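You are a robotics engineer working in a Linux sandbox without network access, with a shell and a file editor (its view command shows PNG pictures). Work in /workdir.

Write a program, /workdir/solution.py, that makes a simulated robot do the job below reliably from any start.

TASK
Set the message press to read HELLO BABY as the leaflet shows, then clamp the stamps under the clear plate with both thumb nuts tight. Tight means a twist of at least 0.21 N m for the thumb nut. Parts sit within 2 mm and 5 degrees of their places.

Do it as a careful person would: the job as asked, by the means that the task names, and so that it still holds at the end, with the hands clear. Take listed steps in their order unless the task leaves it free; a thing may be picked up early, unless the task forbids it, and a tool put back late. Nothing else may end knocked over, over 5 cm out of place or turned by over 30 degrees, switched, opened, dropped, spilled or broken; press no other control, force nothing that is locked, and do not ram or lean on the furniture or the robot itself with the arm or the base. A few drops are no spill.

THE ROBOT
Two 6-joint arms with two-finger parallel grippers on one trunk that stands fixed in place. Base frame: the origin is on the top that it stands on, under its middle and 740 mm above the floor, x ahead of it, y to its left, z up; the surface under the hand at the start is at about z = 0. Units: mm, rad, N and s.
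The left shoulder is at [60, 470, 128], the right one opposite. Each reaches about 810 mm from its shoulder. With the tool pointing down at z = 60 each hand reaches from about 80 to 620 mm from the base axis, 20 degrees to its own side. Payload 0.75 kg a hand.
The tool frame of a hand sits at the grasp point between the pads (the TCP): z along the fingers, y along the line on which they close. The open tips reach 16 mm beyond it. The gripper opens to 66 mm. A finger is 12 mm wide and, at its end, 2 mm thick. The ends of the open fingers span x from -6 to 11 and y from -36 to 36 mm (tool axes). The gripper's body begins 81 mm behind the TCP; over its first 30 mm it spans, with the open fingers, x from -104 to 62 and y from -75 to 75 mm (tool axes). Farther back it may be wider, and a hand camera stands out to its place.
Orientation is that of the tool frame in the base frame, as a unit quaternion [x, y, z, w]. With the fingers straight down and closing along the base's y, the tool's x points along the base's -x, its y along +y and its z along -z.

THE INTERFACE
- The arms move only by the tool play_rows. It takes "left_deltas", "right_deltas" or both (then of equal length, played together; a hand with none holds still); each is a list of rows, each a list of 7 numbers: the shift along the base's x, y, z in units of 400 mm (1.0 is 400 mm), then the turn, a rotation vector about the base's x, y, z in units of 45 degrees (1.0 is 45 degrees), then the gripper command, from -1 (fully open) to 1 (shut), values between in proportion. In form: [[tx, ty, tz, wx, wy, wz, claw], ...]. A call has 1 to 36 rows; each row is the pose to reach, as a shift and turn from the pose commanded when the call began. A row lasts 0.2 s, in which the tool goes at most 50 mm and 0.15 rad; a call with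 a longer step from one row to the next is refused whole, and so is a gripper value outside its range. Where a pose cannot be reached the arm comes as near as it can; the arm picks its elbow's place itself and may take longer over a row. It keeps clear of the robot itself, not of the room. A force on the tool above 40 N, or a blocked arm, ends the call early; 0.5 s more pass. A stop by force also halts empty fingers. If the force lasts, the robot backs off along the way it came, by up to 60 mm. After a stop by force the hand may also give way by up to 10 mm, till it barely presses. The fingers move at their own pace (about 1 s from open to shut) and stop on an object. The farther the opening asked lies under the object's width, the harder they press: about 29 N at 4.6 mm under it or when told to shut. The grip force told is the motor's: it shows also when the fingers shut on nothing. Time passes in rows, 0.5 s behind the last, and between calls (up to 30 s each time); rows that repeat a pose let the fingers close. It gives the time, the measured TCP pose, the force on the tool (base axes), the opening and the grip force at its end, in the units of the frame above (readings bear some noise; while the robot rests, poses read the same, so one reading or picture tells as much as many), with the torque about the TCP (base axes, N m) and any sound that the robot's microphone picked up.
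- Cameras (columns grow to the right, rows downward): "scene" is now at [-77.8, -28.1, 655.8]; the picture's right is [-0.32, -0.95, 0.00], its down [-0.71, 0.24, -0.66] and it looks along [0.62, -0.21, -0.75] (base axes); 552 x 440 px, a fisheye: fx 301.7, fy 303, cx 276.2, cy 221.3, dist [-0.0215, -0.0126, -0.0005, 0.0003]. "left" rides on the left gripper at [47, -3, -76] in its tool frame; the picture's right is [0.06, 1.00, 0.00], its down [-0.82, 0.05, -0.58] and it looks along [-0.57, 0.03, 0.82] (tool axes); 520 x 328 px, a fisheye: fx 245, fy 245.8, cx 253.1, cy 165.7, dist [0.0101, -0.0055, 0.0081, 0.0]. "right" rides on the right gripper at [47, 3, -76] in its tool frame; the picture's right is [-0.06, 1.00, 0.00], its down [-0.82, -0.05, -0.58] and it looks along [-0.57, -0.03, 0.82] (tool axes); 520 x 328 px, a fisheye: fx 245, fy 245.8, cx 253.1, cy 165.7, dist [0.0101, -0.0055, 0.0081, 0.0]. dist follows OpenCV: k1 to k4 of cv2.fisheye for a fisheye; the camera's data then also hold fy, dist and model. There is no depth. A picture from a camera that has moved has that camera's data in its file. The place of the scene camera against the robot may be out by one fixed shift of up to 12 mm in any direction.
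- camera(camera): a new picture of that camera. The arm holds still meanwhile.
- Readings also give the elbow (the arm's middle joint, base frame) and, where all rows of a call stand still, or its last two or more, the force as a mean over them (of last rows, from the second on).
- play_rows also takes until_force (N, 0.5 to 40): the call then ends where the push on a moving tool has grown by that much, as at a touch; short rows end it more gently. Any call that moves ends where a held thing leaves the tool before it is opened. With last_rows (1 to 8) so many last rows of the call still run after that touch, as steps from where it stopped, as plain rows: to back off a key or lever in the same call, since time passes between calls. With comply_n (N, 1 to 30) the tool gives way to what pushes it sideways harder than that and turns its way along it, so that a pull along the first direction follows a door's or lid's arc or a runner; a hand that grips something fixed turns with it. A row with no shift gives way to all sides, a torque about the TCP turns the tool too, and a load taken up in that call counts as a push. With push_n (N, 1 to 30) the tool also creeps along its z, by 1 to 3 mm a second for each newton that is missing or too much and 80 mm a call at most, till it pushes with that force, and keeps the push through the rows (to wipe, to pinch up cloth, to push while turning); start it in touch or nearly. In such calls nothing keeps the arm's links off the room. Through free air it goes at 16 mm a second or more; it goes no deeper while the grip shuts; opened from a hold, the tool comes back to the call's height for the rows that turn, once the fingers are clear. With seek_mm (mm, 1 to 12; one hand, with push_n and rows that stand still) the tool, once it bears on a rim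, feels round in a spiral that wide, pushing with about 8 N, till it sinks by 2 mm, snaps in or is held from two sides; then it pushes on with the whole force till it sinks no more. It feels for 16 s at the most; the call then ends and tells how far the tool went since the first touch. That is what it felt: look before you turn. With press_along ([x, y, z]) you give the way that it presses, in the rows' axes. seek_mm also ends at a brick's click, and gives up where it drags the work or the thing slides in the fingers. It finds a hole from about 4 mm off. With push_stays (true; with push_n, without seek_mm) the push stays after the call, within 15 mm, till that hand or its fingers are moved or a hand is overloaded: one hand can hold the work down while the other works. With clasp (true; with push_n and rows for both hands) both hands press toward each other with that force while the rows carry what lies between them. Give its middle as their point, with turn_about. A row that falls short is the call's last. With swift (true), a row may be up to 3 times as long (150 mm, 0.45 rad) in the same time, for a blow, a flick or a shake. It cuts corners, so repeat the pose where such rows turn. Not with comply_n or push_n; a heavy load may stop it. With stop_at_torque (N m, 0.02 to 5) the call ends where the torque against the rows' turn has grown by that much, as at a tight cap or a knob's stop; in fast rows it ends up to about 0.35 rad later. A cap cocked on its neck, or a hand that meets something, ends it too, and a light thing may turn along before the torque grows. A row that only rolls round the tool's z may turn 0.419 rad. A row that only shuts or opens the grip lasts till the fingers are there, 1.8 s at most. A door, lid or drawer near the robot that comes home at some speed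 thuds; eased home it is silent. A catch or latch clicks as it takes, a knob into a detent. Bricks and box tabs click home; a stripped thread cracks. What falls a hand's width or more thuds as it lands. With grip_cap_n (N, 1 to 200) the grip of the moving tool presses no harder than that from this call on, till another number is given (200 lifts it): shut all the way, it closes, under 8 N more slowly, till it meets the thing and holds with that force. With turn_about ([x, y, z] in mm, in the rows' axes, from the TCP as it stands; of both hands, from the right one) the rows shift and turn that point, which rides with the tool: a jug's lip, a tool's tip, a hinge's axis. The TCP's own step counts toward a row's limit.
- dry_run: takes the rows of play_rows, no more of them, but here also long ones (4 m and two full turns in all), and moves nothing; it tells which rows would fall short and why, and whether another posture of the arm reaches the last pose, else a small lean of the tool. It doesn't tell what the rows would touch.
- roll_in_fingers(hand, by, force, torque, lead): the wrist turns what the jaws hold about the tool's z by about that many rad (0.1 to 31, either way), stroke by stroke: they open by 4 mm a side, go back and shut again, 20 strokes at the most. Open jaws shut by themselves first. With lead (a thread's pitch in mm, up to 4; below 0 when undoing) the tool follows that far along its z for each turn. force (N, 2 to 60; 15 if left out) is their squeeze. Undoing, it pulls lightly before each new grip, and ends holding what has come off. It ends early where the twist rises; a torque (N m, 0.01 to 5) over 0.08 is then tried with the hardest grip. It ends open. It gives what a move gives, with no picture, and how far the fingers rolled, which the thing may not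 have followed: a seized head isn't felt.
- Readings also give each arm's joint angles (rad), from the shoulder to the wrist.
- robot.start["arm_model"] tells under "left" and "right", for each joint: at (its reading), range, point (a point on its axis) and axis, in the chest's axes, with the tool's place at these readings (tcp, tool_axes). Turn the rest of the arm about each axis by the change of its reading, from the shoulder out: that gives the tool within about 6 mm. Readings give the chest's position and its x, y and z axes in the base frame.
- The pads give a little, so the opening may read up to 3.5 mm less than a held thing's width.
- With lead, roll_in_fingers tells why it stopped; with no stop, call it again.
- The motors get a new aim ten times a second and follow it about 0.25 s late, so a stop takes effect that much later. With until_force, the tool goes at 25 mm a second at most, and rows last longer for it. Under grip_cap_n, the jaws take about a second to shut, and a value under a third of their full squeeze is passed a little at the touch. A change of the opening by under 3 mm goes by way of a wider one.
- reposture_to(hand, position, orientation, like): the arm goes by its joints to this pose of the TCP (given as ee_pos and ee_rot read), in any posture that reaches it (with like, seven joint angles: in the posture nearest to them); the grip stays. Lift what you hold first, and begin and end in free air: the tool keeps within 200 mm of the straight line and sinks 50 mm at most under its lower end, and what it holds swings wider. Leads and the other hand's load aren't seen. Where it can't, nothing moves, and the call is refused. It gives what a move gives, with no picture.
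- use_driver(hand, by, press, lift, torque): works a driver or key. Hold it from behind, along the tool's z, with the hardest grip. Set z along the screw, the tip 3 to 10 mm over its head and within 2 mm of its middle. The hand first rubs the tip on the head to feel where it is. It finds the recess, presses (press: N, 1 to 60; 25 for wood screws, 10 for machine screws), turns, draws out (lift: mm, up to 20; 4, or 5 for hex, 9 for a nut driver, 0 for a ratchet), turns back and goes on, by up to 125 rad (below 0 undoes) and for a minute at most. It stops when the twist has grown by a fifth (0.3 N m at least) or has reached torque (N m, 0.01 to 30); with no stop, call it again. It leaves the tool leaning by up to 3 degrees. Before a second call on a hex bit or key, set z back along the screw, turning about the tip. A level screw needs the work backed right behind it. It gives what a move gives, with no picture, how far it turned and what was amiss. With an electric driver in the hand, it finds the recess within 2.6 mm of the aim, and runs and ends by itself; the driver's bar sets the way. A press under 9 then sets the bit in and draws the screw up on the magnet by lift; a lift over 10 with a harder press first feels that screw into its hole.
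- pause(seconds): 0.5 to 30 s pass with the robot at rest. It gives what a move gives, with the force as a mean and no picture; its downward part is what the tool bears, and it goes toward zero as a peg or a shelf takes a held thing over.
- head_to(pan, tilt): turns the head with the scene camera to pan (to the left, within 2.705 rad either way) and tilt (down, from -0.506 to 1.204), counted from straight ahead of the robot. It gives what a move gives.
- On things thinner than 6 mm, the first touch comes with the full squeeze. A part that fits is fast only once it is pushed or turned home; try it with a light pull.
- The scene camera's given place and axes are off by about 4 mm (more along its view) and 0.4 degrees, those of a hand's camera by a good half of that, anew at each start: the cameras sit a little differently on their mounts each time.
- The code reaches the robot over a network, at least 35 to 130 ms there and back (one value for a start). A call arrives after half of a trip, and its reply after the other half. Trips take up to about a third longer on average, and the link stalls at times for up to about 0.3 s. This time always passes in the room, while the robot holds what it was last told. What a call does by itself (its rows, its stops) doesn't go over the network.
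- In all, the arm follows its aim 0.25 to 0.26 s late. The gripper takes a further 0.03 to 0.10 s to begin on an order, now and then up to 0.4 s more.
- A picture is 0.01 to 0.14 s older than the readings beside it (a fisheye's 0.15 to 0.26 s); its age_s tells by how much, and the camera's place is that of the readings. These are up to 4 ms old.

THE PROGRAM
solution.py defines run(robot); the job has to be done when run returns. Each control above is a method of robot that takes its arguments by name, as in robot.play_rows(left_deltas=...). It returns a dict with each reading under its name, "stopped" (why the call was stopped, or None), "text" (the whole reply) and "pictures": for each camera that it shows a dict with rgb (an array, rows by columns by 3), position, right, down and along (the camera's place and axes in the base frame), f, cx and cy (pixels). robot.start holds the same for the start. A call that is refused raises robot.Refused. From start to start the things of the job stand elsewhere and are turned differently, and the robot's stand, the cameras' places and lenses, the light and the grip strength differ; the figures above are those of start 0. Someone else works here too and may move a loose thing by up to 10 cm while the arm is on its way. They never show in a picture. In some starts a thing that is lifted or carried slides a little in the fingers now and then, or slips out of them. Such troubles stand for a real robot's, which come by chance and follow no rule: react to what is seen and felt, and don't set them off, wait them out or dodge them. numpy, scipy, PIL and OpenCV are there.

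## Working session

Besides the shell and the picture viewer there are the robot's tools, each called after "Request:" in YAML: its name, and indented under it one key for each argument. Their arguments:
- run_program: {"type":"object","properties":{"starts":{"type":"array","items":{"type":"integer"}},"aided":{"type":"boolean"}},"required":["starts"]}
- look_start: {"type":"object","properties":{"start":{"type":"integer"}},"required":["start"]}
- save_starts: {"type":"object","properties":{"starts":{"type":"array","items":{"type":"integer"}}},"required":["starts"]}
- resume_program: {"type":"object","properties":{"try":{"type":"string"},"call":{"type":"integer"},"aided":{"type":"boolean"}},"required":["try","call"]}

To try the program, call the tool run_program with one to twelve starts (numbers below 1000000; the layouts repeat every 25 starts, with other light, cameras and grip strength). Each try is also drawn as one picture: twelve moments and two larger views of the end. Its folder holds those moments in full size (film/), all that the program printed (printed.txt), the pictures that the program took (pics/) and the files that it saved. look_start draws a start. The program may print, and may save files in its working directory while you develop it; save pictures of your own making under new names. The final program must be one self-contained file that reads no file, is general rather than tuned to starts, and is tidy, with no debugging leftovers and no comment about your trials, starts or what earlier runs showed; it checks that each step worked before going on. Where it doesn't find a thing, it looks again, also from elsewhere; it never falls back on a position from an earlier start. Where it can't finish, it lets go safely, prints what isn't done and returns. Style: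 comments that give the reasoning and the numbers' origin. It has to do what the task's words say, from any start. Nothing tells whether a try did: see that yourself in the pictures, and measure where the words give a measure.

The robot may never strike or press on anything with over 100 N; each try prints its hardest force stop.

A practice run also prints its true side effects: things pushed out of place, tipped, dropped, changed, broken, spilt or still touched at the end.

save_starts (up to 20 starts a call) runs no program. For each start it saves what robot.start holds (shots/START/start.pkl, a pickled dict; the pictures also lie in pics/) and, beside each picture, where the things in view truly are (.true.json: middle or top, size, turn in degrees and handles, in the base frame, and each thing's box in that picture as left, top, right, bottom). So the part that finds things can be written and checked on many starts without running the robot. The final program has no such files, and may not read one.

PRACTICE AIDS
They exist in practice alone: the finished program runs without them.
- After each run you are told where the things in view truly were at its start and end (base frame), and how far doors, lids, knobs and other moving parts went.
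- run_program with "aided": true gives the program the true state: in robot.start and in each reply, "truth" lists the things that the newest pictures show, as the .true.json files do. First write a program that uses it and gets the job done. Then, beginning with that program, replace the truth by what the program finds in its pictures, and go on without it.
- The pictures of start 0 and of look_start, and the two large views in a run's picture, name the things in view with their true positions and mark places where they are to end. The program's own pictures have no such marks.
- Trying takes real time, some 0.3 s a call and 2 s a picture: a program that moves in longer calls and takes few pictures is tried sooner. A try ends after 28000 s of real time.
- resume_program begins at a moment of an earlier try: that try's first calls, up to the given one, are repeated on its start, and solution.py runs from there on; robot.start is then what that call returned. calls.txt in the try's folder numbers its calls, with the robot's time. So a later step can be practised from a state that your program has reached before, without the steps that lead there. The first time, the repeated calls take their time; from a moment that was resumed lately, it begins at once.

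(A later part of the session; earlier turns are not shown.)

View /workdir/v/a.png

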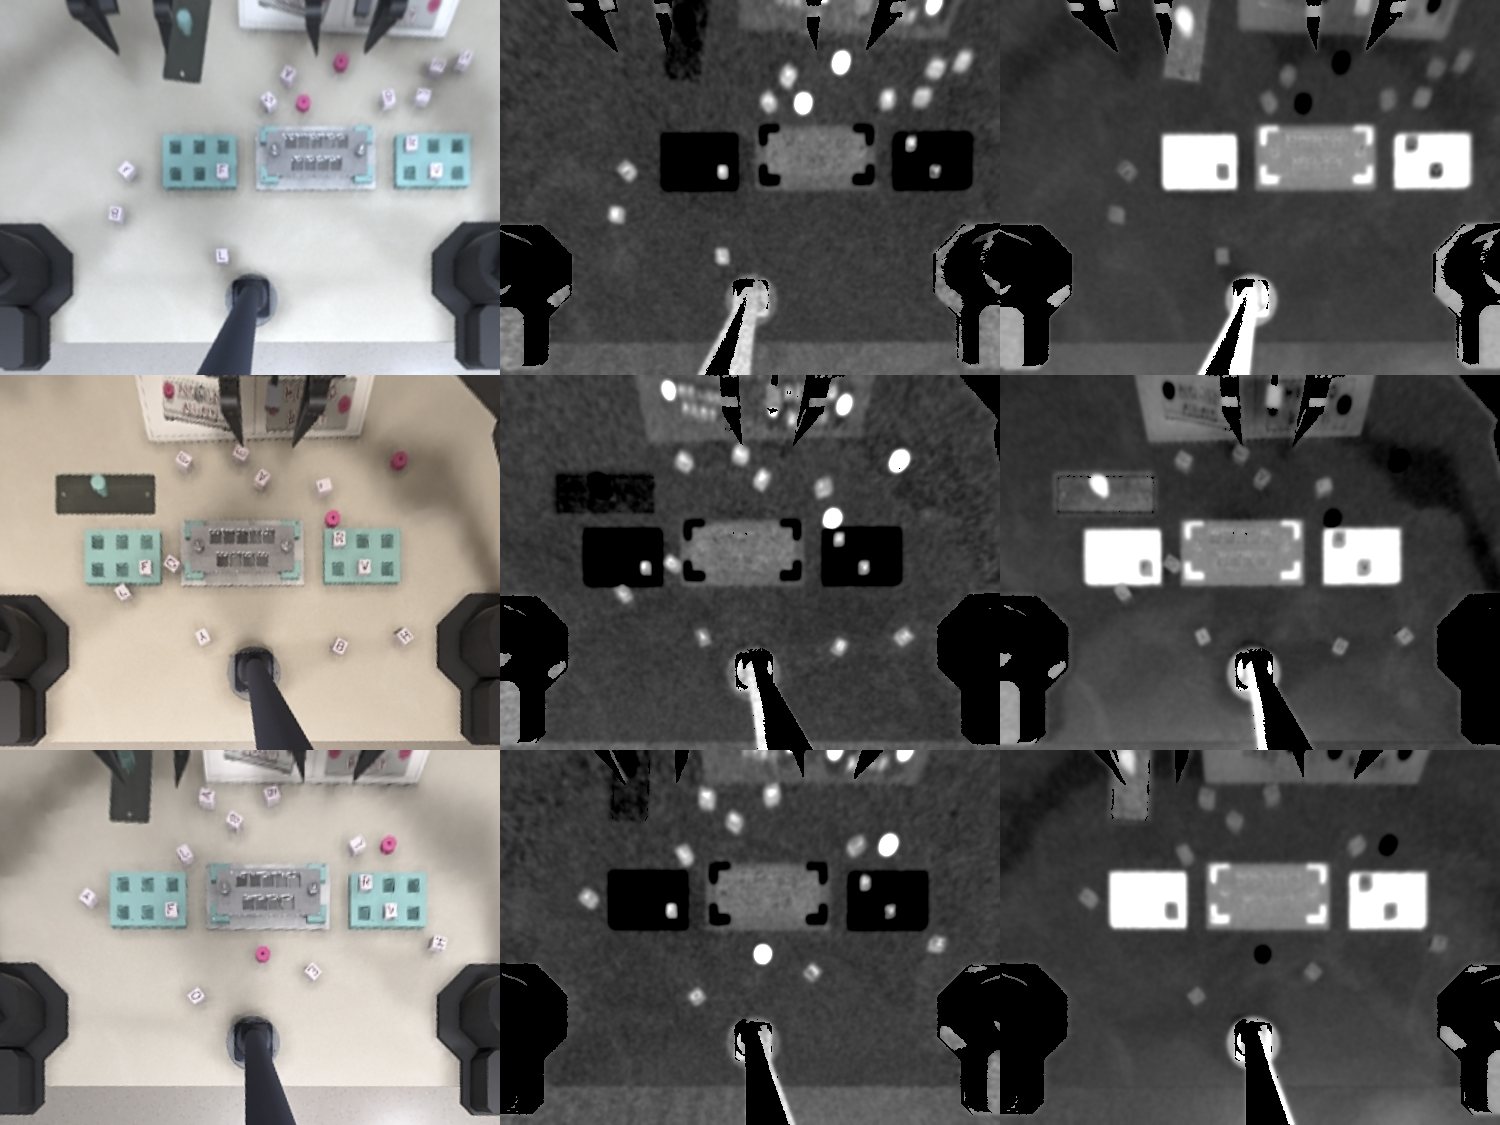

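```bash
cd /workdir && ls && wc -l src/*.py && cat build.sh && cat src/a_geom.py src/b_view.py
```

```text
__pycache__
an1.py
an10.py
an11.py
an12.py
an2.py
an3.py
an4.py
an5.py
an6.py
an7.py
an8.py
an9.py
ba.pkl
ba.py
ba2.pkl
ba2.py
ba3.py
build.sh
core.py
dev.py
dims.py
em.py
exp.py
exp2.py
fing.py
kin0.py
let.pkl
let.py
lst.py
mont.py
pics
plot.py
runs
shots
solution.py
src
start0
sv.py
sweep.py
top.py
v
vis0.py
x_old8.py
x_old9.py
zoom.py
  113 src/a_geom.py
  185 src/b_view.py
  111 src/c_models.py
   58 src/d_kin.py
  160 src/e_arm.py
  627 total
#!/bin/bash
cat $(ls src/*.py | sort) > core.py
import itertools
import math

import cv2
import numpy as np
from scipy import ndimage

DEG = math.pi / 180
UP = np.array([0.0, 0.0, 1.0])


class Trouble(Exception):
    """A step did not work; the message tells what was seen or felt."""


# ------------------------------------------------------------------ poses (4 x 4, mm and rad)

def rot(vector):
    return cv2.Rodrigues(np.asarray(vector, float))[0]


def rotvec(matrix):
    return cv2.Rodrigues(np.ascontiguousarray(matrix[:3, :3]))[0].ravel()


def pose(place=(0, 0, 0), axes=np.eye(3)):
    result = np.eye(4)
    result[:3, :3], result[:3, 3] = axes, place
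    return result


def flat(x, y, z=0.0, yaw=0.0):
    return pose((x, y, z), rot((0, 0, yaw)))


def inverse(p):
    return pose(-p[:3, :3].T @ p[:3, 3], p[:3, :3].T)


def apply(p, points):
    return np.asarray(points, float) @ p[:3, :3].T + p[:3, 3]


def from_twist(twist):
    return pose(twist[:3], rot(twist[3:]))


def to_twist(p):
    return np.r_[p[:3, 3], rotvec(p)]


def raised(p, height):
    return pose((0, 0, height)) @ p


def yaw_of(p):
    return math.atan2(p[1, 0], p[0, 0])


def tilt_of(p):
    return math.acos(np.clip(p[2, 2], -1, 1))


def apart(a, b):
    """Distance on the table between two poses."""
    return float(np.hypot(*(a[:2, 3] - b[:2, 3])))


def wrap(angle):
    return (angle + math.pi) % (2 * math.pi) - math.pi


def unit(vectors):
    return vectors / (np.linalg.norm(vectors, axis=-1, keepdims=True) + 1e-12)


def spread(mm, rad):
    """Information matrix of a pose that is known to these standard deviations."""
    return np.diag(1 / np.r_[np.broadcast_to(mm, 3), np.broadcast_to(rad, 3)] ** 2)


def box(p, low, high):
    """A box in the frame p, as the pose of its middle and its half sizes."""
    low, high = np.asarray(low, float), np.asarray(high, float)
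    return p @ pose((low + high) / 2), (high - low) / 2


def moved(p, boxes):
    return [(p @ middle, half) for middle, half in boxes]


def clearance(points, boxes):
    """Least distance of the points from the boxes; below zero inside one."""
    least = np.inf
    for middle, half in boxes:
        beyond = np.abs((points - middle[:3, 3]) @ middle[:3, :3]) - half
        gaps = np.linalg.norm(np.maximum(beyond, 0), axis=1) + np.minimum(beyond.max(axis=1), 0)
        least = min(least, gaps.min())
    return least


def hidden(points, boxes):
    """Which points (camera frame) lie behind one of the boxes."""
    result = np.zeros(len(points), bool)
    for middle, half in boxes:
        eye = -middle[:3, 3] @ middle[:3, :3]
        rays = points @ middle[:3, :3] + 1e-9
        # The box is shrunk a little so that it does not hide its own outline.
        a, b = (0.15 - half - eye) / rays, (half - 0.15 - eye) / rays
        enter, leave = np.minimum(a, b).max(axis=1), np.maximum(a, b).min(axis=1)
        result |= (enter < leave) & (enter < 1) & (leave > 0)
    return result


# ------------------------------------------------------------------ pictures and outline fitting

STEP, INK, TEAL, PINK, DARK = range(5)      # what a picture shows across a line of a model


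def lines(corners, kind, pitch, margin=1.5, closed=False):
    """Samples (place, direction, kind) along a polyline; blur rounds corners, so they are left out."""
    corners = np.asarray(corners, float)
    samples = []
    for a, b in zip(corners, np.roll(corners, -1, axis=0) if closed else corners[1:]):
        length = np.linalg.norm(b - a)
        inner = max(length - 2 * margin, 0.0)
        count = int(inner / pitch) + 1
        for s in (np.arange(count) + 0.5) / count * inner + (length - inner) / 2:
            samples.append(np.r_[a + (b - a) * s / length, (b - a) / length, kind])
    return np.array(samples)


def rectangle(half_x, half_y, z, kind, pitch, margin=1.5, at=(0, 0)):
    corners = [(at[0] + sx * half_x, at[1] + sy * half_y, z) for sx, sy in ((1, 1), (-1, 1), (-1, -1), (1, -1))]
    return lines(corners, kind, pitch, margin, closed=True)


def circle(radius, z, kind, count, at=(0, 0)):
    a = np.arange(count) * 2 * math.pi / count
    c, s, zero = np.cos(a), np.sin(a), np.zeros(count)
    return np.c_[at[0] + radius * c, at[1] + radius * s, zero + z, -s, c, zero, zero + kind]


def placed(p, samples):
    return np.c_[apply(p, samples[:, :3]), samples[:, 3:6] @ p[:3, :3].T, samples[:, 6]]


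class View:
    """A picture with its lens, the camera's pose, and a mask of what the fingers cover."""

    def __init__(self, picture):
        self.focal = np.array([picture["f"], picture.get("fy", picture["f"])])
        self.centre = np.array([picture["cx"], picture["cy"]])
        self.bend = np.asarray(picture.get("dist", np.zeros(4)), float)
        axes = np.array([picture["right"], picture["down"], picture["along"]], float).T
        u, _, vt = np.linalg.svd(axes)
        self.pose = pose(picture["position"], u @ vt)
        self.rgb = np.asarray(picture["rgb"], np.float32)
        red, green, blue = np.moveaxis(self.rgb, 2, 0)
        self.grey = self.rgb.mean(axis=2)
        self.layers = np.dstack([self.grey, red - green, blue - green])
        self.size = np.array(self.grey.shape[::-1])
        # The fisheye leaves the corners of the picture black.
        black = ndimage.binary_opening(self.rgb.max(axis=2) < 14, iterations=2)
        self.covered = ndimage.binary_dilation(black, iterations=4)

    def _bent(self, angle):
        return angle * (1 + sum(k * angle ** (2 * i + 2) for i, k in enumerate(self.bend)))

    def project(self, points):
        """Pixels of points in the camera's frame."""
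        radius = np.hypot(points[..., 0], points[..., 1]) + 1e-9
        angle = np.minimum(np.arctan2(radius, points[..., 2]), 1.5)
        return points[..., :2] * (self._bent(angle) / radius)[..., None] * self.focal + self.centre

    def pixels(self, points):
        """Pixels of points in the base frame."""
        return self.project(apply(inverse(self.pose), points))

    def rays(self, pixels):
        plane = (np.asarray(pixels, float) - self.centre) / self.focal
        bent = np.linalg.norm(plane, axis=-1) + 1e-9
        angle = bent
        for _ in range(5):
            angle = angle * bent / self._bent(angle)
        return np.concatenate([plane * (np.sin(angle) / bent)[..., None], np.cos(angle)[..., None]], axis=-1)

    def on_level(self, pixels, height):
        """Where the pixels' rays meet a level plane."""
        rays = self.rays(pixels) @ self.pose[:3, :3].T
        return self.pose[:3, 3] + rays * ((height - self.pose[2, 3]) / np.minimum(rays[..., 2], -1e-3))[..., None]

    def sample(self, image, pixels):
        grid = pixels.astype(np.float32).reshape(-1, pixels.shape[-2], 2)
        values = cv2.remap(image, grid, None, cv2.INTER_LINEAR, borderMode=cv2.BORDER_REPLICATE)
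        return values.reshape(pixels.shape[:-1] + image.shape[2:])

    def shows(self, pixels):
        inside = np.all((pixels > 2) & (pixels < self.size - 3), axis=-1)
        columns, rows = np.moveaxis(np.clip(np.round(pixels), 0, self.size - 1).astype(int), -1, 0)
        return inside & ~self.covered[rows, columns]

    def answers(self, samples, reach):
        """How strongly the picture shows each sample's (camera frame) line, at offsets across it."""
        points, directions, kind = samples[:, :3], samples[:, 3:6], samples[:, 6]
        at = self.project(points)
        along = unit(self.project(points + 0.3 * directions) - at)
        normal = np.c_[along[:, 1], -along[:, 0]]       # to the left, where a signed outline has its inside
        offsets = np.arange(-reach - 4, reach + 4.1, 0.5)
        track = at[:, None] + normal[:, None] * offsets[None, :, None]
        profile = sum(self.sample(self.layers, track + side * along[:, None]) for side in (-1, 0, 1)) / 3
        slope = ndimage.gaussian_filter1d(profile, 1.3 + reach / 10, axis=1, order=1) * 2
        answer = np.sqrt(slope[..., 0] ** 2 + 2 * (slope[..., 1:] ** 2).sum(axis=2))
        answer[kind == TEAL] = -2 * slope[kind == TEAL, :, 1]
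        answer[kind == PINK] = slope[kind == PINK, :, 1]
        answer[kind == DARK] = -slope[kind == DARK, :, 0]
        if np.any(kind == INK):
            # An ink stroke is 1.7 mm wide: the filter is matched to its width in this picture.
            width = 1.7 * self.focal[0] / np.linalg.norm(points[kind == INK], axis=1).mean()
            sigma = max(0.9, 0.35 * width)
            bend = ndimage.gaussian_filter1d(profile[kind == INK, :, 0], 2 * sigma, axis=1, order=2)
            answer[kind == INK] = 4 * sigma * bend
        return at, normal, offsets[7:-7], answer[:, 7:-7]

    def slopes(self, p, local, normal):
        """How far each point moves along its normal, in pixels, per mm and rad of the model's pose."""
        points = apply(p, local)
        at = self.project(points)
        slope = np.stack([np.einsum("ij,ij->i", self.project(points + 0.05 * axis) - at, normal) / 0.05
                          for axis in p[:3, :3].T], axis=1)
        return np.c_[slope, np.cross(local, slope)]

    def fit(self, samples, guess, prior, reaches=(6, 2, 2), own=(), others=(), start=None):
        """Moves a model (its pose in the camera's frame) till its lines lie on the picture's.

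        prior is the information on the guess; own (model frame) and others (camera frame) are boxes
        that may hide lines. Each reach is how many pixels are searched across the lines in one round.
        """
        p, result = guess if start is None else start, Fit(guess, np.zeros((6, 6)), 0.0, 0)
        for reach in reaches:
            points = apply(p, samples[:, :3])
            seen = samples[self.shows(self.project(points)) & ~hidden(points, moved(p, own) + list(others))]
            if len(seen) < 6:
                break
            at, normal, offsets, answer = self.answers(placed(p, seen), reach)
            jacobian, off = self.slopes(p, seen[:, :3], normal), to_twist(inverse(guess) @ p)
            if reach > 3:
                p = p @ from_twist(best_step(answer, offsets, jacobian, prior, off))
                continue
            shift, weight = nearest_peaks(answer, offsets)
            step = np.zeros(6)
            for _ in range(5):
                # Cauchy weights; neighbouring samples err alike, so each counts as good to 0.7 pixel.
                miss = shift - jacobian @ step
                trust = weight / (1 + (miss / (0.25 * reach)) ** 2) / 0.7 ** 2
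                information = jacobian.T @ (jacobian * trust[:, None])
                step += np.linalg.solve(information + prior, jacobian.T @ (trust * miss) - prior @ (off + step))
            p = p @ from_twist(step)
            result = Fit(p, information, float(np.mean(weight * np.exp(-0.5 * (miss / 0.8) ** 2))), len(seen))
        return result


def best_step(answer, offsets, jacobian, prior, off):
    """Random search for the step that most lines favour together, so that no single one traps the fit."""
    merit = np.clip(answer, -3, 30)
    merit = np.pad(merit / (np.abs(merit) + 8), ((0, 0), (1, 1)))
    # Steps are drawn from the prior, narrowed so that the lines stay within the offsets searched.
    width = np.linalg.inv(prior + jacobian.T @ jacobian / len(jacobian) * (2.5 / offsets[-1]) ** 2)
    middle, random, best = np.zeros(6), np.random.default_rng(0), (-np.inf, None)
    for _ in range(5):
        steps = middle + random.standard_normal((800, 6)) @ np.linalg.cholesky(width).T
        steps[0] = middle if best[1] is None else best[1]
        places = np.clip(np.round((steps @ jacobian.T - offsets[0]) * 2).astype(int) + 1, 0, merit.shape[1] - 1)
        scores = merit[np.arange(len(merit)), places].sum(axis=1)
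        scores -= 0.5 * np.einsum("ij,jk,ik->i", steps + off, prior, steps + off)
        top = steps[np.argsort(-scores)[:20]]
        best, middle = (scores.max(), top[0]), top[:5].mean(axis=0)
        width = 0.2 * width + 0.8 * np.cov(top.T)
    return best[1]


def nearest_peaks(answer, offsets):
    """The offset of the likeliest line for each sample, and a weight (zero: none found)."""
    peaks = (answer[:, 1:-1] >= answer[:, :-2]) & (answer[:, 1:-1] > answer[:, 2:])
    merit = peaks * np.sqrt(np.clip(answer[:, 1:-1], 0, 25)) * np.exp(-0.5 * (offsets[1:-1] / (0.6 * offsets[-1])) ** 2)
    best, rows = merit.argmax(axis=1) + 1, np.arange(len(answer))
    before, top, after = answer[rows, best - 1], answer[rows, best], answer[rows, best + 1]
    shift = offsets[best] + np.clip(0.25 * (before - after) / (before - 2 * top + after - 1e-9), -0.5, 0.5)
    # The grain gives slopes of about 1 grey level a pixel; from 6 on an edge counts in full.
    return shift, np.clip((top - 1.2) / 5, 0, 1) * (merit.max(axis=1) > 0)


class Fit:
    """A fitted pose, its information matrix, the share of lines that agree, and how many were in view."""

    def __init__(self, p, information, quality, count):
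        self.pose, self.information, self.quality, self.count = p, information, quality, count
```

```bash
cd /workdir && cat src/c_models.py src/d_kin.py src/e_arm.py
```

```text
# ------------------------------------------------------------------ the things, in mm
# All sizes were measured in close pictures from the hand cameras.

# A fingertip ends 16.6 mm beyond the TCP and its middle lies 3.3 mm toward the camera.
TIPS = np.array([3.3, 0.0, 16.6])


def finger_lines(opening):
    """The three straight outlines of each finger that the hand's camera sees (tool frame)."""
    outlines = (((7.3, 0.05, 16.6), (1.7, 0.05, 16.6), 1.2), ((-5.7, 1.2, 4.8), (-17.8, 4.6, -28.8), 3),
                ((15.4, 17.3, -18.6), (10.2, 6.9, 6.6), 2.3))
    samples = []
    for side in (1, -1):
        for a, b, pitch in outlines:
            ends = (np.array([a, b]) + (0, opening / 2, 0)) * (1, side, 1)
            samples.append(lines(ends[::side], DARK, pitch, margin=0))
    return np.vstack(samples)


def finger_slice(opening, side, back):
    """Corners of a finger's cross-section so far behind its tip."""
    half, inner, outer = 4.9 + 0.36 * back, opening / 2 + 0.1 * back, opening / 2 + 2.8 + 0.41 * back
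    narrow = 4.9 + 0.21 * back
    return np.array([(TIPS[0] + x, side * y, TIPS[2] - back)
                     for x, y in ((-half, inner), (half, inner), (narrow, outer), (-narrow, outer))])



# A stamp's frame lies under its foot; x is the letter's up and y its left.
HEAD = box(np.eye(4), (-12.85, -10.75, 5), (12.85, 10.75, 22))
FOOT = box(np.eye(4), (-9, -6.5, 0), (9, 6.5, 5))
FACE = 22.0

# Each letter's strokes, as (right, up) from the middle of the face.
LETTERS = {
    "A": [[(-6.2, -8.3), (0, 8.3), (6.2, -8.3)], [(-4.2, -3.1), (4.2, -3.1)]],
    "B": [[(-5.2, 0), (2.3, 0), (4.7, 2.2), (4.7, 6.1), (2.3, 8.3), (-5.2, 8.3), (-5.2, -8.3), (2.6, -8.3),
           (5.7, -6), (5.7, -2.3), (2.3, 0)]],
    "E": [[(5.2, 8.3), (-5.2, 8.3), (-5.2, -8.3), (5.2, -8.3)], [(-5.2, 0), (3.1, 0)]],
    "F": [[(5.2, 8.3), (-5.2, 8.3), (-5.2, -8.3)], [(-5.2, 0), (3.1, 0)]],
    "H": [[(-5.2, 8.3), (-5.2, -8.3)], [(5.2, 8.3), (5.2, -8.3)], [(-5.2, 0), (5.2, 0)]],
    "L": [[(-5.2, 8.3), (-5.2, -8.3), (5.2, -8.3)]],
    "O": [[(-2.6, 8.3), (2.6, 8.3), (5.7, 5), (5.7, -5), (2.6, -8.3), (-2.6, -8.3), (-5.7, -5), (-5.7, 5),
           (-2.6, 8.3)]],
    "R": [[(-5.2, -8.3), (-5.2, 8.3), (2.6, 8.3), (5.2, 6.1), (5.2, 2.4), (2.6, 0.2), (-5.2, 0.2)],
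          [(-0.3, 0.2), (5.3, -8.3)]],
    "V": [[(-6.2, 8.3), (0, -8.3), (6.2, 8.3)]],
    "Y": [[(-5.7, 8.3), (0, 0), (5.7, 8.3)], [(0, 0), (0, -8.3)]],
}


def stamp_lines(letter):
    """The head's edges, which show a little inside its box as they are rounded, and the letter's strokes."""
    x, y = 12.85, 10.75
    corners = [lines([(a * x, b * y, 5), (a * x, b * y, FACE)], STEP, 2.5, 2) for a in (1, -1) for b in (1, -1)]
    strokes = [lines([(0.967 * up, -0.972 * right, FACE) for right, up in stroke], INK, 1.5, 1.3)
               for stroke in LETTERS.get(letter, ())]
    return np.vstack([rectangle(x, y, FACE, STEP, 2.5, 2), rectangle(x, y, 5, STEP, 2.5, 2), *corners, *strokes])


# The press's frame lies on the table under its middle, with x away from the robot.
DECK, SEAT = 22.0, 11.0         # heights of the deck, and of a seated stamp's lowest point
POCKETS = [(21.95, (2 - i) * 25.57) for i in range(5)] + [(-21.95, (1.5 - i) * 25.57) for i in range(4)]


def press_lines(eye):
    """The deck, its brackets, and the rims and ledges of the pockets, as seen from eye (press frame)."""
    samples = [rectangle(43.95, 100, DECK, STEP, 5, 4)]
    for at in POCKETS:
        ledge = rectangle(10.9, 9.3, DECK - 7.9, DARK, 4.5, 2, at)
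        rays = eye - ledge[:, :3]
        hiding = (rays[:, 0] * ledge[:, 4] - rays[:, 1] * ledge[:, 3]) / rays[:, 2] * 7.9
        samples += [rectangle(13.2, 11.4, DECK, DARK, 4.5, 3, at), ledge[hiding < 1.4]]
    bracket = np.array([(44.5, 76), (54.95, 76), (54.95, 112), (24, 112), (24, 100.5)])
    for signs in itertools.product((1, -1), repeat=2):
        samples.append(lines(np.c_[bracket * signs, np.full(5, DECK - 1.9)], STEP, 5, 2))
    return np.vstack(samples)


def facing(samples, eye):
    """Which samples of a level outline lie on its side toward the eye."""
    rays = eye - samples[:, :3]
    return rays[:, 0] * samples[:, 4] > rays[:, 1] * samples[:, 3]


# The plate's frame lies under its middle, with y along it as on the press.
STUDS = [(0, 84), (0, -84)]
KNOB = box(np.eye(4), (-12, -12, 21.5), (12, 12, 35))
SHEET = box(np.eye(4), (-39, -99, 0), (39, 99, 4))


def plate_lines(eye):
    upper, lower = circle(13.7, 33.5, TEAL, 28), circle(13.7, 21.7, TEAL, 28)
    holes = [circle(3.6, 1.7, STEP, 10, at) for at in STUDS]
    return np.vstack([rectangle(39.2, 99, 1, STEP, 6, 8), upper[~facing(upper, eye)], lower[facing(lower, eye)], *holes])


# A nut is a disc with eight lobes, one of them along x, on a narrower hub.
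NUT = box(np.eye(4), (-12, -12, 0), (12, 12, 15))


def nut_lines(eye):
    def ring(z, kind):
        angles = (np.arange(8)[:, None] * 45 + (-15, -7, 0, 7, 15)).ravel() * DEG + np.array([[0], [0.01]])
        radii = 13.25 + 1.1 * np.abs(np.cos(4 * angles))
        at, ahead = np.stack([radii * np.cos(angles), radii * np.sin(angles), np.full(angles.shape, z)], axis=-1)
        return np.c_[at, unit(ahead - at), np.full(len(at), kind)]

    near = facing(ring(15, PINK), eye)
    return np.vstack([ring(15, PINK)[~near], ring(15, STEP)[near], ring(5, PINK)[near], circle(3.14, 15, DARK, 12)])

# ------------------------------------------------------------------ an arm's geometry

JOINTS = [0, 1, 3, 4, 5, 6]     # the readings list seven joints, of which the third is fixed


class Linkage:
    """Waist, shoulder, elbow and a roll-pitch-roll wrist, with the sizes of the robot's arm model."""

    def __init__(self, model, chest):
        points = np.array(model["point"])[JOINTS] + chest
        self.limits = np.array(model["range"])[JOINTS]
        self.hand = float(np.sign(model["axis"][0][2]))
        self.shoulder = points[1]
        reach = points[2] - points[1]
        self.upper = np.linalg.norm(reach)
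        self.crank = math.acos(reach[2] / self.upper) - model["at"][1]
        self.fore = np.linalg.norm(points[4] - points[2])
        self.tool = np.linalg.norm(np.array(model["tcp"]) + chest - points[4])

    def frames(self, q):
        """The frames behind the waist, shoulder, elbow, forearm roll and wrist, and the tool's."""
        s = self.hand
        steps = (pose(self.shoulder, rot((0, 0, s * q[0]))), pose(axes=rot((0, q[1], 0))),
                 pose(self.upper * np.array([math.sin(self.crank), 0, math.cos(self.crank)]), rot((0, q[2], 0))),
                 flat(0, 0, self.fore, s * q[3]), pose(axes=rot((0, q[4], 0))), flat(0, 0, self.tool, s * q[5]))
        return list(itertools.accumulate(steps, np.matmul))

    def forward(self, q):
        return self.frames(q)[-1]

    def jacobian(self, q):
        frames = self.frames(q)
        axes = np.array([f[:3, 1] if i in (1, 2, 4) else self.hand * f[:3, 2] for i, f in enumerate(frames)])
        return np.c_[np.cross(axes, frames[-1][:3, 3] - np.array([f[:3, 3] for f in frames])), axes].T

    def backward(self, p):
        """Joint angles with the elbow up, or None beyond the arm's length."""
        x, y, z = p[:3, 3] - self.tool * p[:3, 2] - self.shoulder
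        waist, out = math.atan2(y, x), math.hypot(x, y)
        length = math.hypot(out, z)
        cosine = (length ** 2 - self.upper ** 2 - self.fore ** 2) / (2 * self.upper * self.fore)
        if abs(cosine) >= 1:
            return None
        bend = math.acos(cosine)
        lift = math.atan2(out, z) - math.atan2(self.fore * math.sin(bend), self.upper + self.fore * cosine)
        wrist = (rot((0, 0, waist)) @ rot((0, lift + bend, 0))).T @ p[:3, :3]
        return np.array([self.hand * waist, lift - self.crank, bend + self.crank,
                         self.hand * math.atan2(wrist[1, 2], wrist[0, 2]), math.acos(np.clip(wrist[2, 2], -1, 1)),
                         self.hand * math.atan2(wrist[2, 1], -wrist[2, 0])])

    def loads(self, q):
        """Measures of the weight's lever on the upper arm, the forearm and the hand."""
        frames = self.frames(q)
        lever = np.cross(frames[-1][:3, 2], UP)
        return np.array([math.sin(q[1] + self.crank), math.sin(q[1] + q[2]),
                         -self.hand * lever @ frames[3][:3, 2], -lever @ frames[4][:3, 1]])



# ------------------------------------------------------------------ moving a soft arm

FULL_OPENING = 66.0
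ROW_MM, ROW_RAD = 42.0, 0.125       # a full step; the robot takes 50 mm and 0.15 rad a row
READING_ERROR = 1.3e-3              # the joints are read in steps of 1.5 mrad


class Arm:
    """One arm with its camera. Poses are where the tool truly is, as far as the camera has shown."""

    def __init__(self, robot, name):
        self.robot, self.name = robot, name
        self.link = Linkage(robot.start["arm_model"][name], np.array(robot.start["chest position"]))
        self.reply = robot.start
        self.q = self.reading()
        # A joint moves only once its aim leads it by this much (rad); the first guess is refined on the way.
        self.friction = np.array([4.2, 10.0, 8.5, 3.0, 3.0, 4.0]) * 1e-3
        self.way = np.zeros(6)
        self.doubt = np.array([np.full(6, 0.005 ** 2), np.zeros(6), (0.2 * self.friction) ** 2])
        self.aim = self.aim_for(self.q, self.way)
        self.asked = FULL_OPENING
        self.errors = np.zeros(10)
        self.mount = inverse(self.link.forward(self.q)) @ View(robot.start["pictures"][name]).pose

    def reading(self):
        return np.array(self.reply[self.name + "_joint angles"])[JOINTS]

    @property
    def opening(self):
        return self.reply[self.name + "_grip_width"]

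    @property
    def pose(self):
        return self.pose_at(self.q)

    def bend(self, q, errors):
        """True minus read joint angles: six offsets, and four gives that grow with the load."""
        upper, fore, twist, hand = self.link.loads(q)
        return errors[:6] + (0, errors[6] * upper + errors[7] * fore, errors[8] * (fore - 1), errors[9] * twist,
                             errors[9] * hand, 0)

    def pose_at(self, q, errors=None):
        return self.link.forward(q + self.bend(q, self.errors if errors is None else errors))

    def joints_for(self, p, margin=0.06):
        """The readings that put the tool at p, or None within the margin of a joint's limit or a straight arm."""
        q = self.link.backward(p)
        if q is None:
            return None
        q = q - self.bend(q, self.errors)
        inside = np.all((q > self.link.limits[:, 0] + margin) & (q < self.link.limits[:, 1] - margin))
        return q if inside and q[2] - self.link.crank > 0.2 + 2 * margin else None

    def aim_for(self, q, way):
        """The command that holds the joints at q: against their sag, and against the friction of their last way."""
        upper, fore, twist, hand = self.link.loads(q)
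        sag = np.array([0, 15 * upper + 7.5 * fore, 11 * fore, 8 * twist, 10 * hand, 0]) * 1e-3
        return self.link.forward(q - sag + self.friction * way)

    def straight(self, start, p):
        """Joint path along a straight line of the tool, or None."""
        first = self.pose_at(start)
        shift, turn = p[:3, 3] - first[:3, 3], rotvec(p[:3, :3] @ first[:3, :3].T)
        count = 1 + int(max(np.linalg.norm(shift) / 15, np.linalg.norm(turn) / 0.1))
        path = [start]
        for share in np.arange(1, count + 1) / count:
            q = self.joints_for(pose(first[:3, 3] + share * shift, rot(share * turn) @ first[:3, :3]), 0.02)
            if q is None or np.abs(q - path[-1]).max() > 0.6:
                return None
            path.append(q)
        return path[1:]

    def go(self, *poses, **options):
        """Moves in straight lines through the poses."""
        path = [self.q]
        for p in poses:
            part = self.straight(path[-1], p)
            if part is None:
                raise Trouble(f"the {self.name} arm does not reach {np.round(p[:3, 3])}")
            path += part
        self.follow(path, **options)

    def follow(self, path, pace=1.0, **options):
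        """Moves along a joint path, easing in and out so that the joints do not swing past its end."""
        frames = [self.link.forward(q) for q in path]
        steps = [to_twist(inverse(a) @ b) for a, b in zip(frames, frames[1:])]
        length = np.cumsum([0] + [1e-6 + max(np.linalg.norm(s[:3]) / ROW_MM, np.linalg.norm(s[3:]) / ROW_RAD)
                                  for s in steps])
        marks, step = [length[-1]], 0.06
        while marks[-1] > step:
            marks.append(marks[-1] - step)
            step = min(2.2 * step, pace, 0.3 + 0.5 * marks[-1])
        self.play([np.array([np.interp(mark, length, joint) for joint in np.transpose(path)]) for mark in marks[::-1]],
                  **options)

    def play(self, path, opening=None, touching=False, rest=1, **options):
        """Plays one row for each joint vector. With touching, the hand may be held back by what it meets."""
        self.asked = self.asked if opening is None else opening
        before, way_before, q, aims = self.q, self.way, self.q, [self.aim]
        for after in path:
            self.way = np.where(np.abs(after - q) > 2e-4, np.sign(after - q), self.way)
            q, last = after, aims[-1]
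            step = to_twist(inverse(last) @ self.aim_for(q, self.way))
            parts = 1 + int(max(np.linalg.norm(step[:3]) / 49, np.linalg.norm(step[3:]) / 0.147))
            aims += [last @ from_twist(step * (i + 1) / parts) for i in range(parts)]
        aims = aims[1:] + aims[-1:] * rest
        for first in range(0, len(aims), 36):
            rows = [[*map(float, (a[:3, 3] - self.aim[:3, 3]) / 400),
                     *map(float, rotvec(a[:3, :3] @ self.aim[:3, :3].T) / (45 * DEG)),
                     1 - 2 * self.asked / FULL_OPENING] for a in aims[first:first + 36]]
            self.reply = self.robot.play_rows(**{self.name + "_deltas": rows}, **options)
            self.aim = aims[first:first + 36][-1]
            if self.reply["stopped"] or "out of reach" in self.reply["text"]:
                self.lose_track()
                raise Trouble(f"the {self.name} arm was stopped: {self.reply['stopped'] or 'out of reach'}")
        if touching:
            self.q = q
        else:
            self.settle(q, self.way - way_before, np.linalg.norm(q - before))

    def settle(self, planned, turned, travel):
        """A Kalman filter for each joint weighs plan against reading, and learns the friction from reversals."""
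        place, both, friction = self.doubt
        place = place + 2 * turned * both + turned ** 2 * friction + 0.0004 ** 2 + (0.006 * min(travel, 1)) ** 2
        both = both + turned * friction
        surprise, total = self.reading() - planned, place + READING_ERROR ** 2
        self.q = planned + place / total * surprise
        self.friction = np.clip(self.friction - both / total * np.clip(surprise, -0.006, 0.006), 1e-3, 0.02)
        self.doubt = np.array([place - place ** 2 / total, both - place * both / total,
                               friction - both ** 2 / total + 0.0001 ** 2])
        self.aim = self.aim_for(self.q, self.way)

    def lose_track(self):
        """After a stop or one of the robot's own routines, the command lies near the readings."""
        self.q, self.way = self.reading(), np.zeros(6)
        self.aim = self.aim_for(self.q, self.way)
        self.doubt[:2] = ((0.02 ** 2,), (0,))

    def grip(self, opening, **options):
        """Moves only the fingers; such a row lasts till they are there."""
        self.asked = opening
        row = [0.0] * 6 + [1 - 2 * opening / FULL_OPENING]
        self.reply = self.robot.play_rows(**{self.name + "_deltas": [row, row]}, **options)

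    def look(self):
        """A picture of the hand's camera, placed by the joints and with the fingers masked."""
        view = View(self.robot.camera(camera=self.name)["pictures"][self.name])
        view.pose = self.pose @ self.mount
        self.mask_fingers(view, self.opening)
        return view

    def mask_fingers(self, view, opening):
        mask = np.zeros(view.grey.shape, np.uint8)
        for side in (1, -1):
            corners = np.vstack([finger_slice(opening, side, back) for back in range(0, 60, 6)])
            outline = view.project(apply(inverse(self.mount), corners))
            cv2.fillConvexPoly(mask, cv2.convexHull(outline.round().astype(np.int32)), 1)
        view.covered = view.covered | (cv2.dilate(mask, np.ones((7, 7), np.uint8)) > 0)
```

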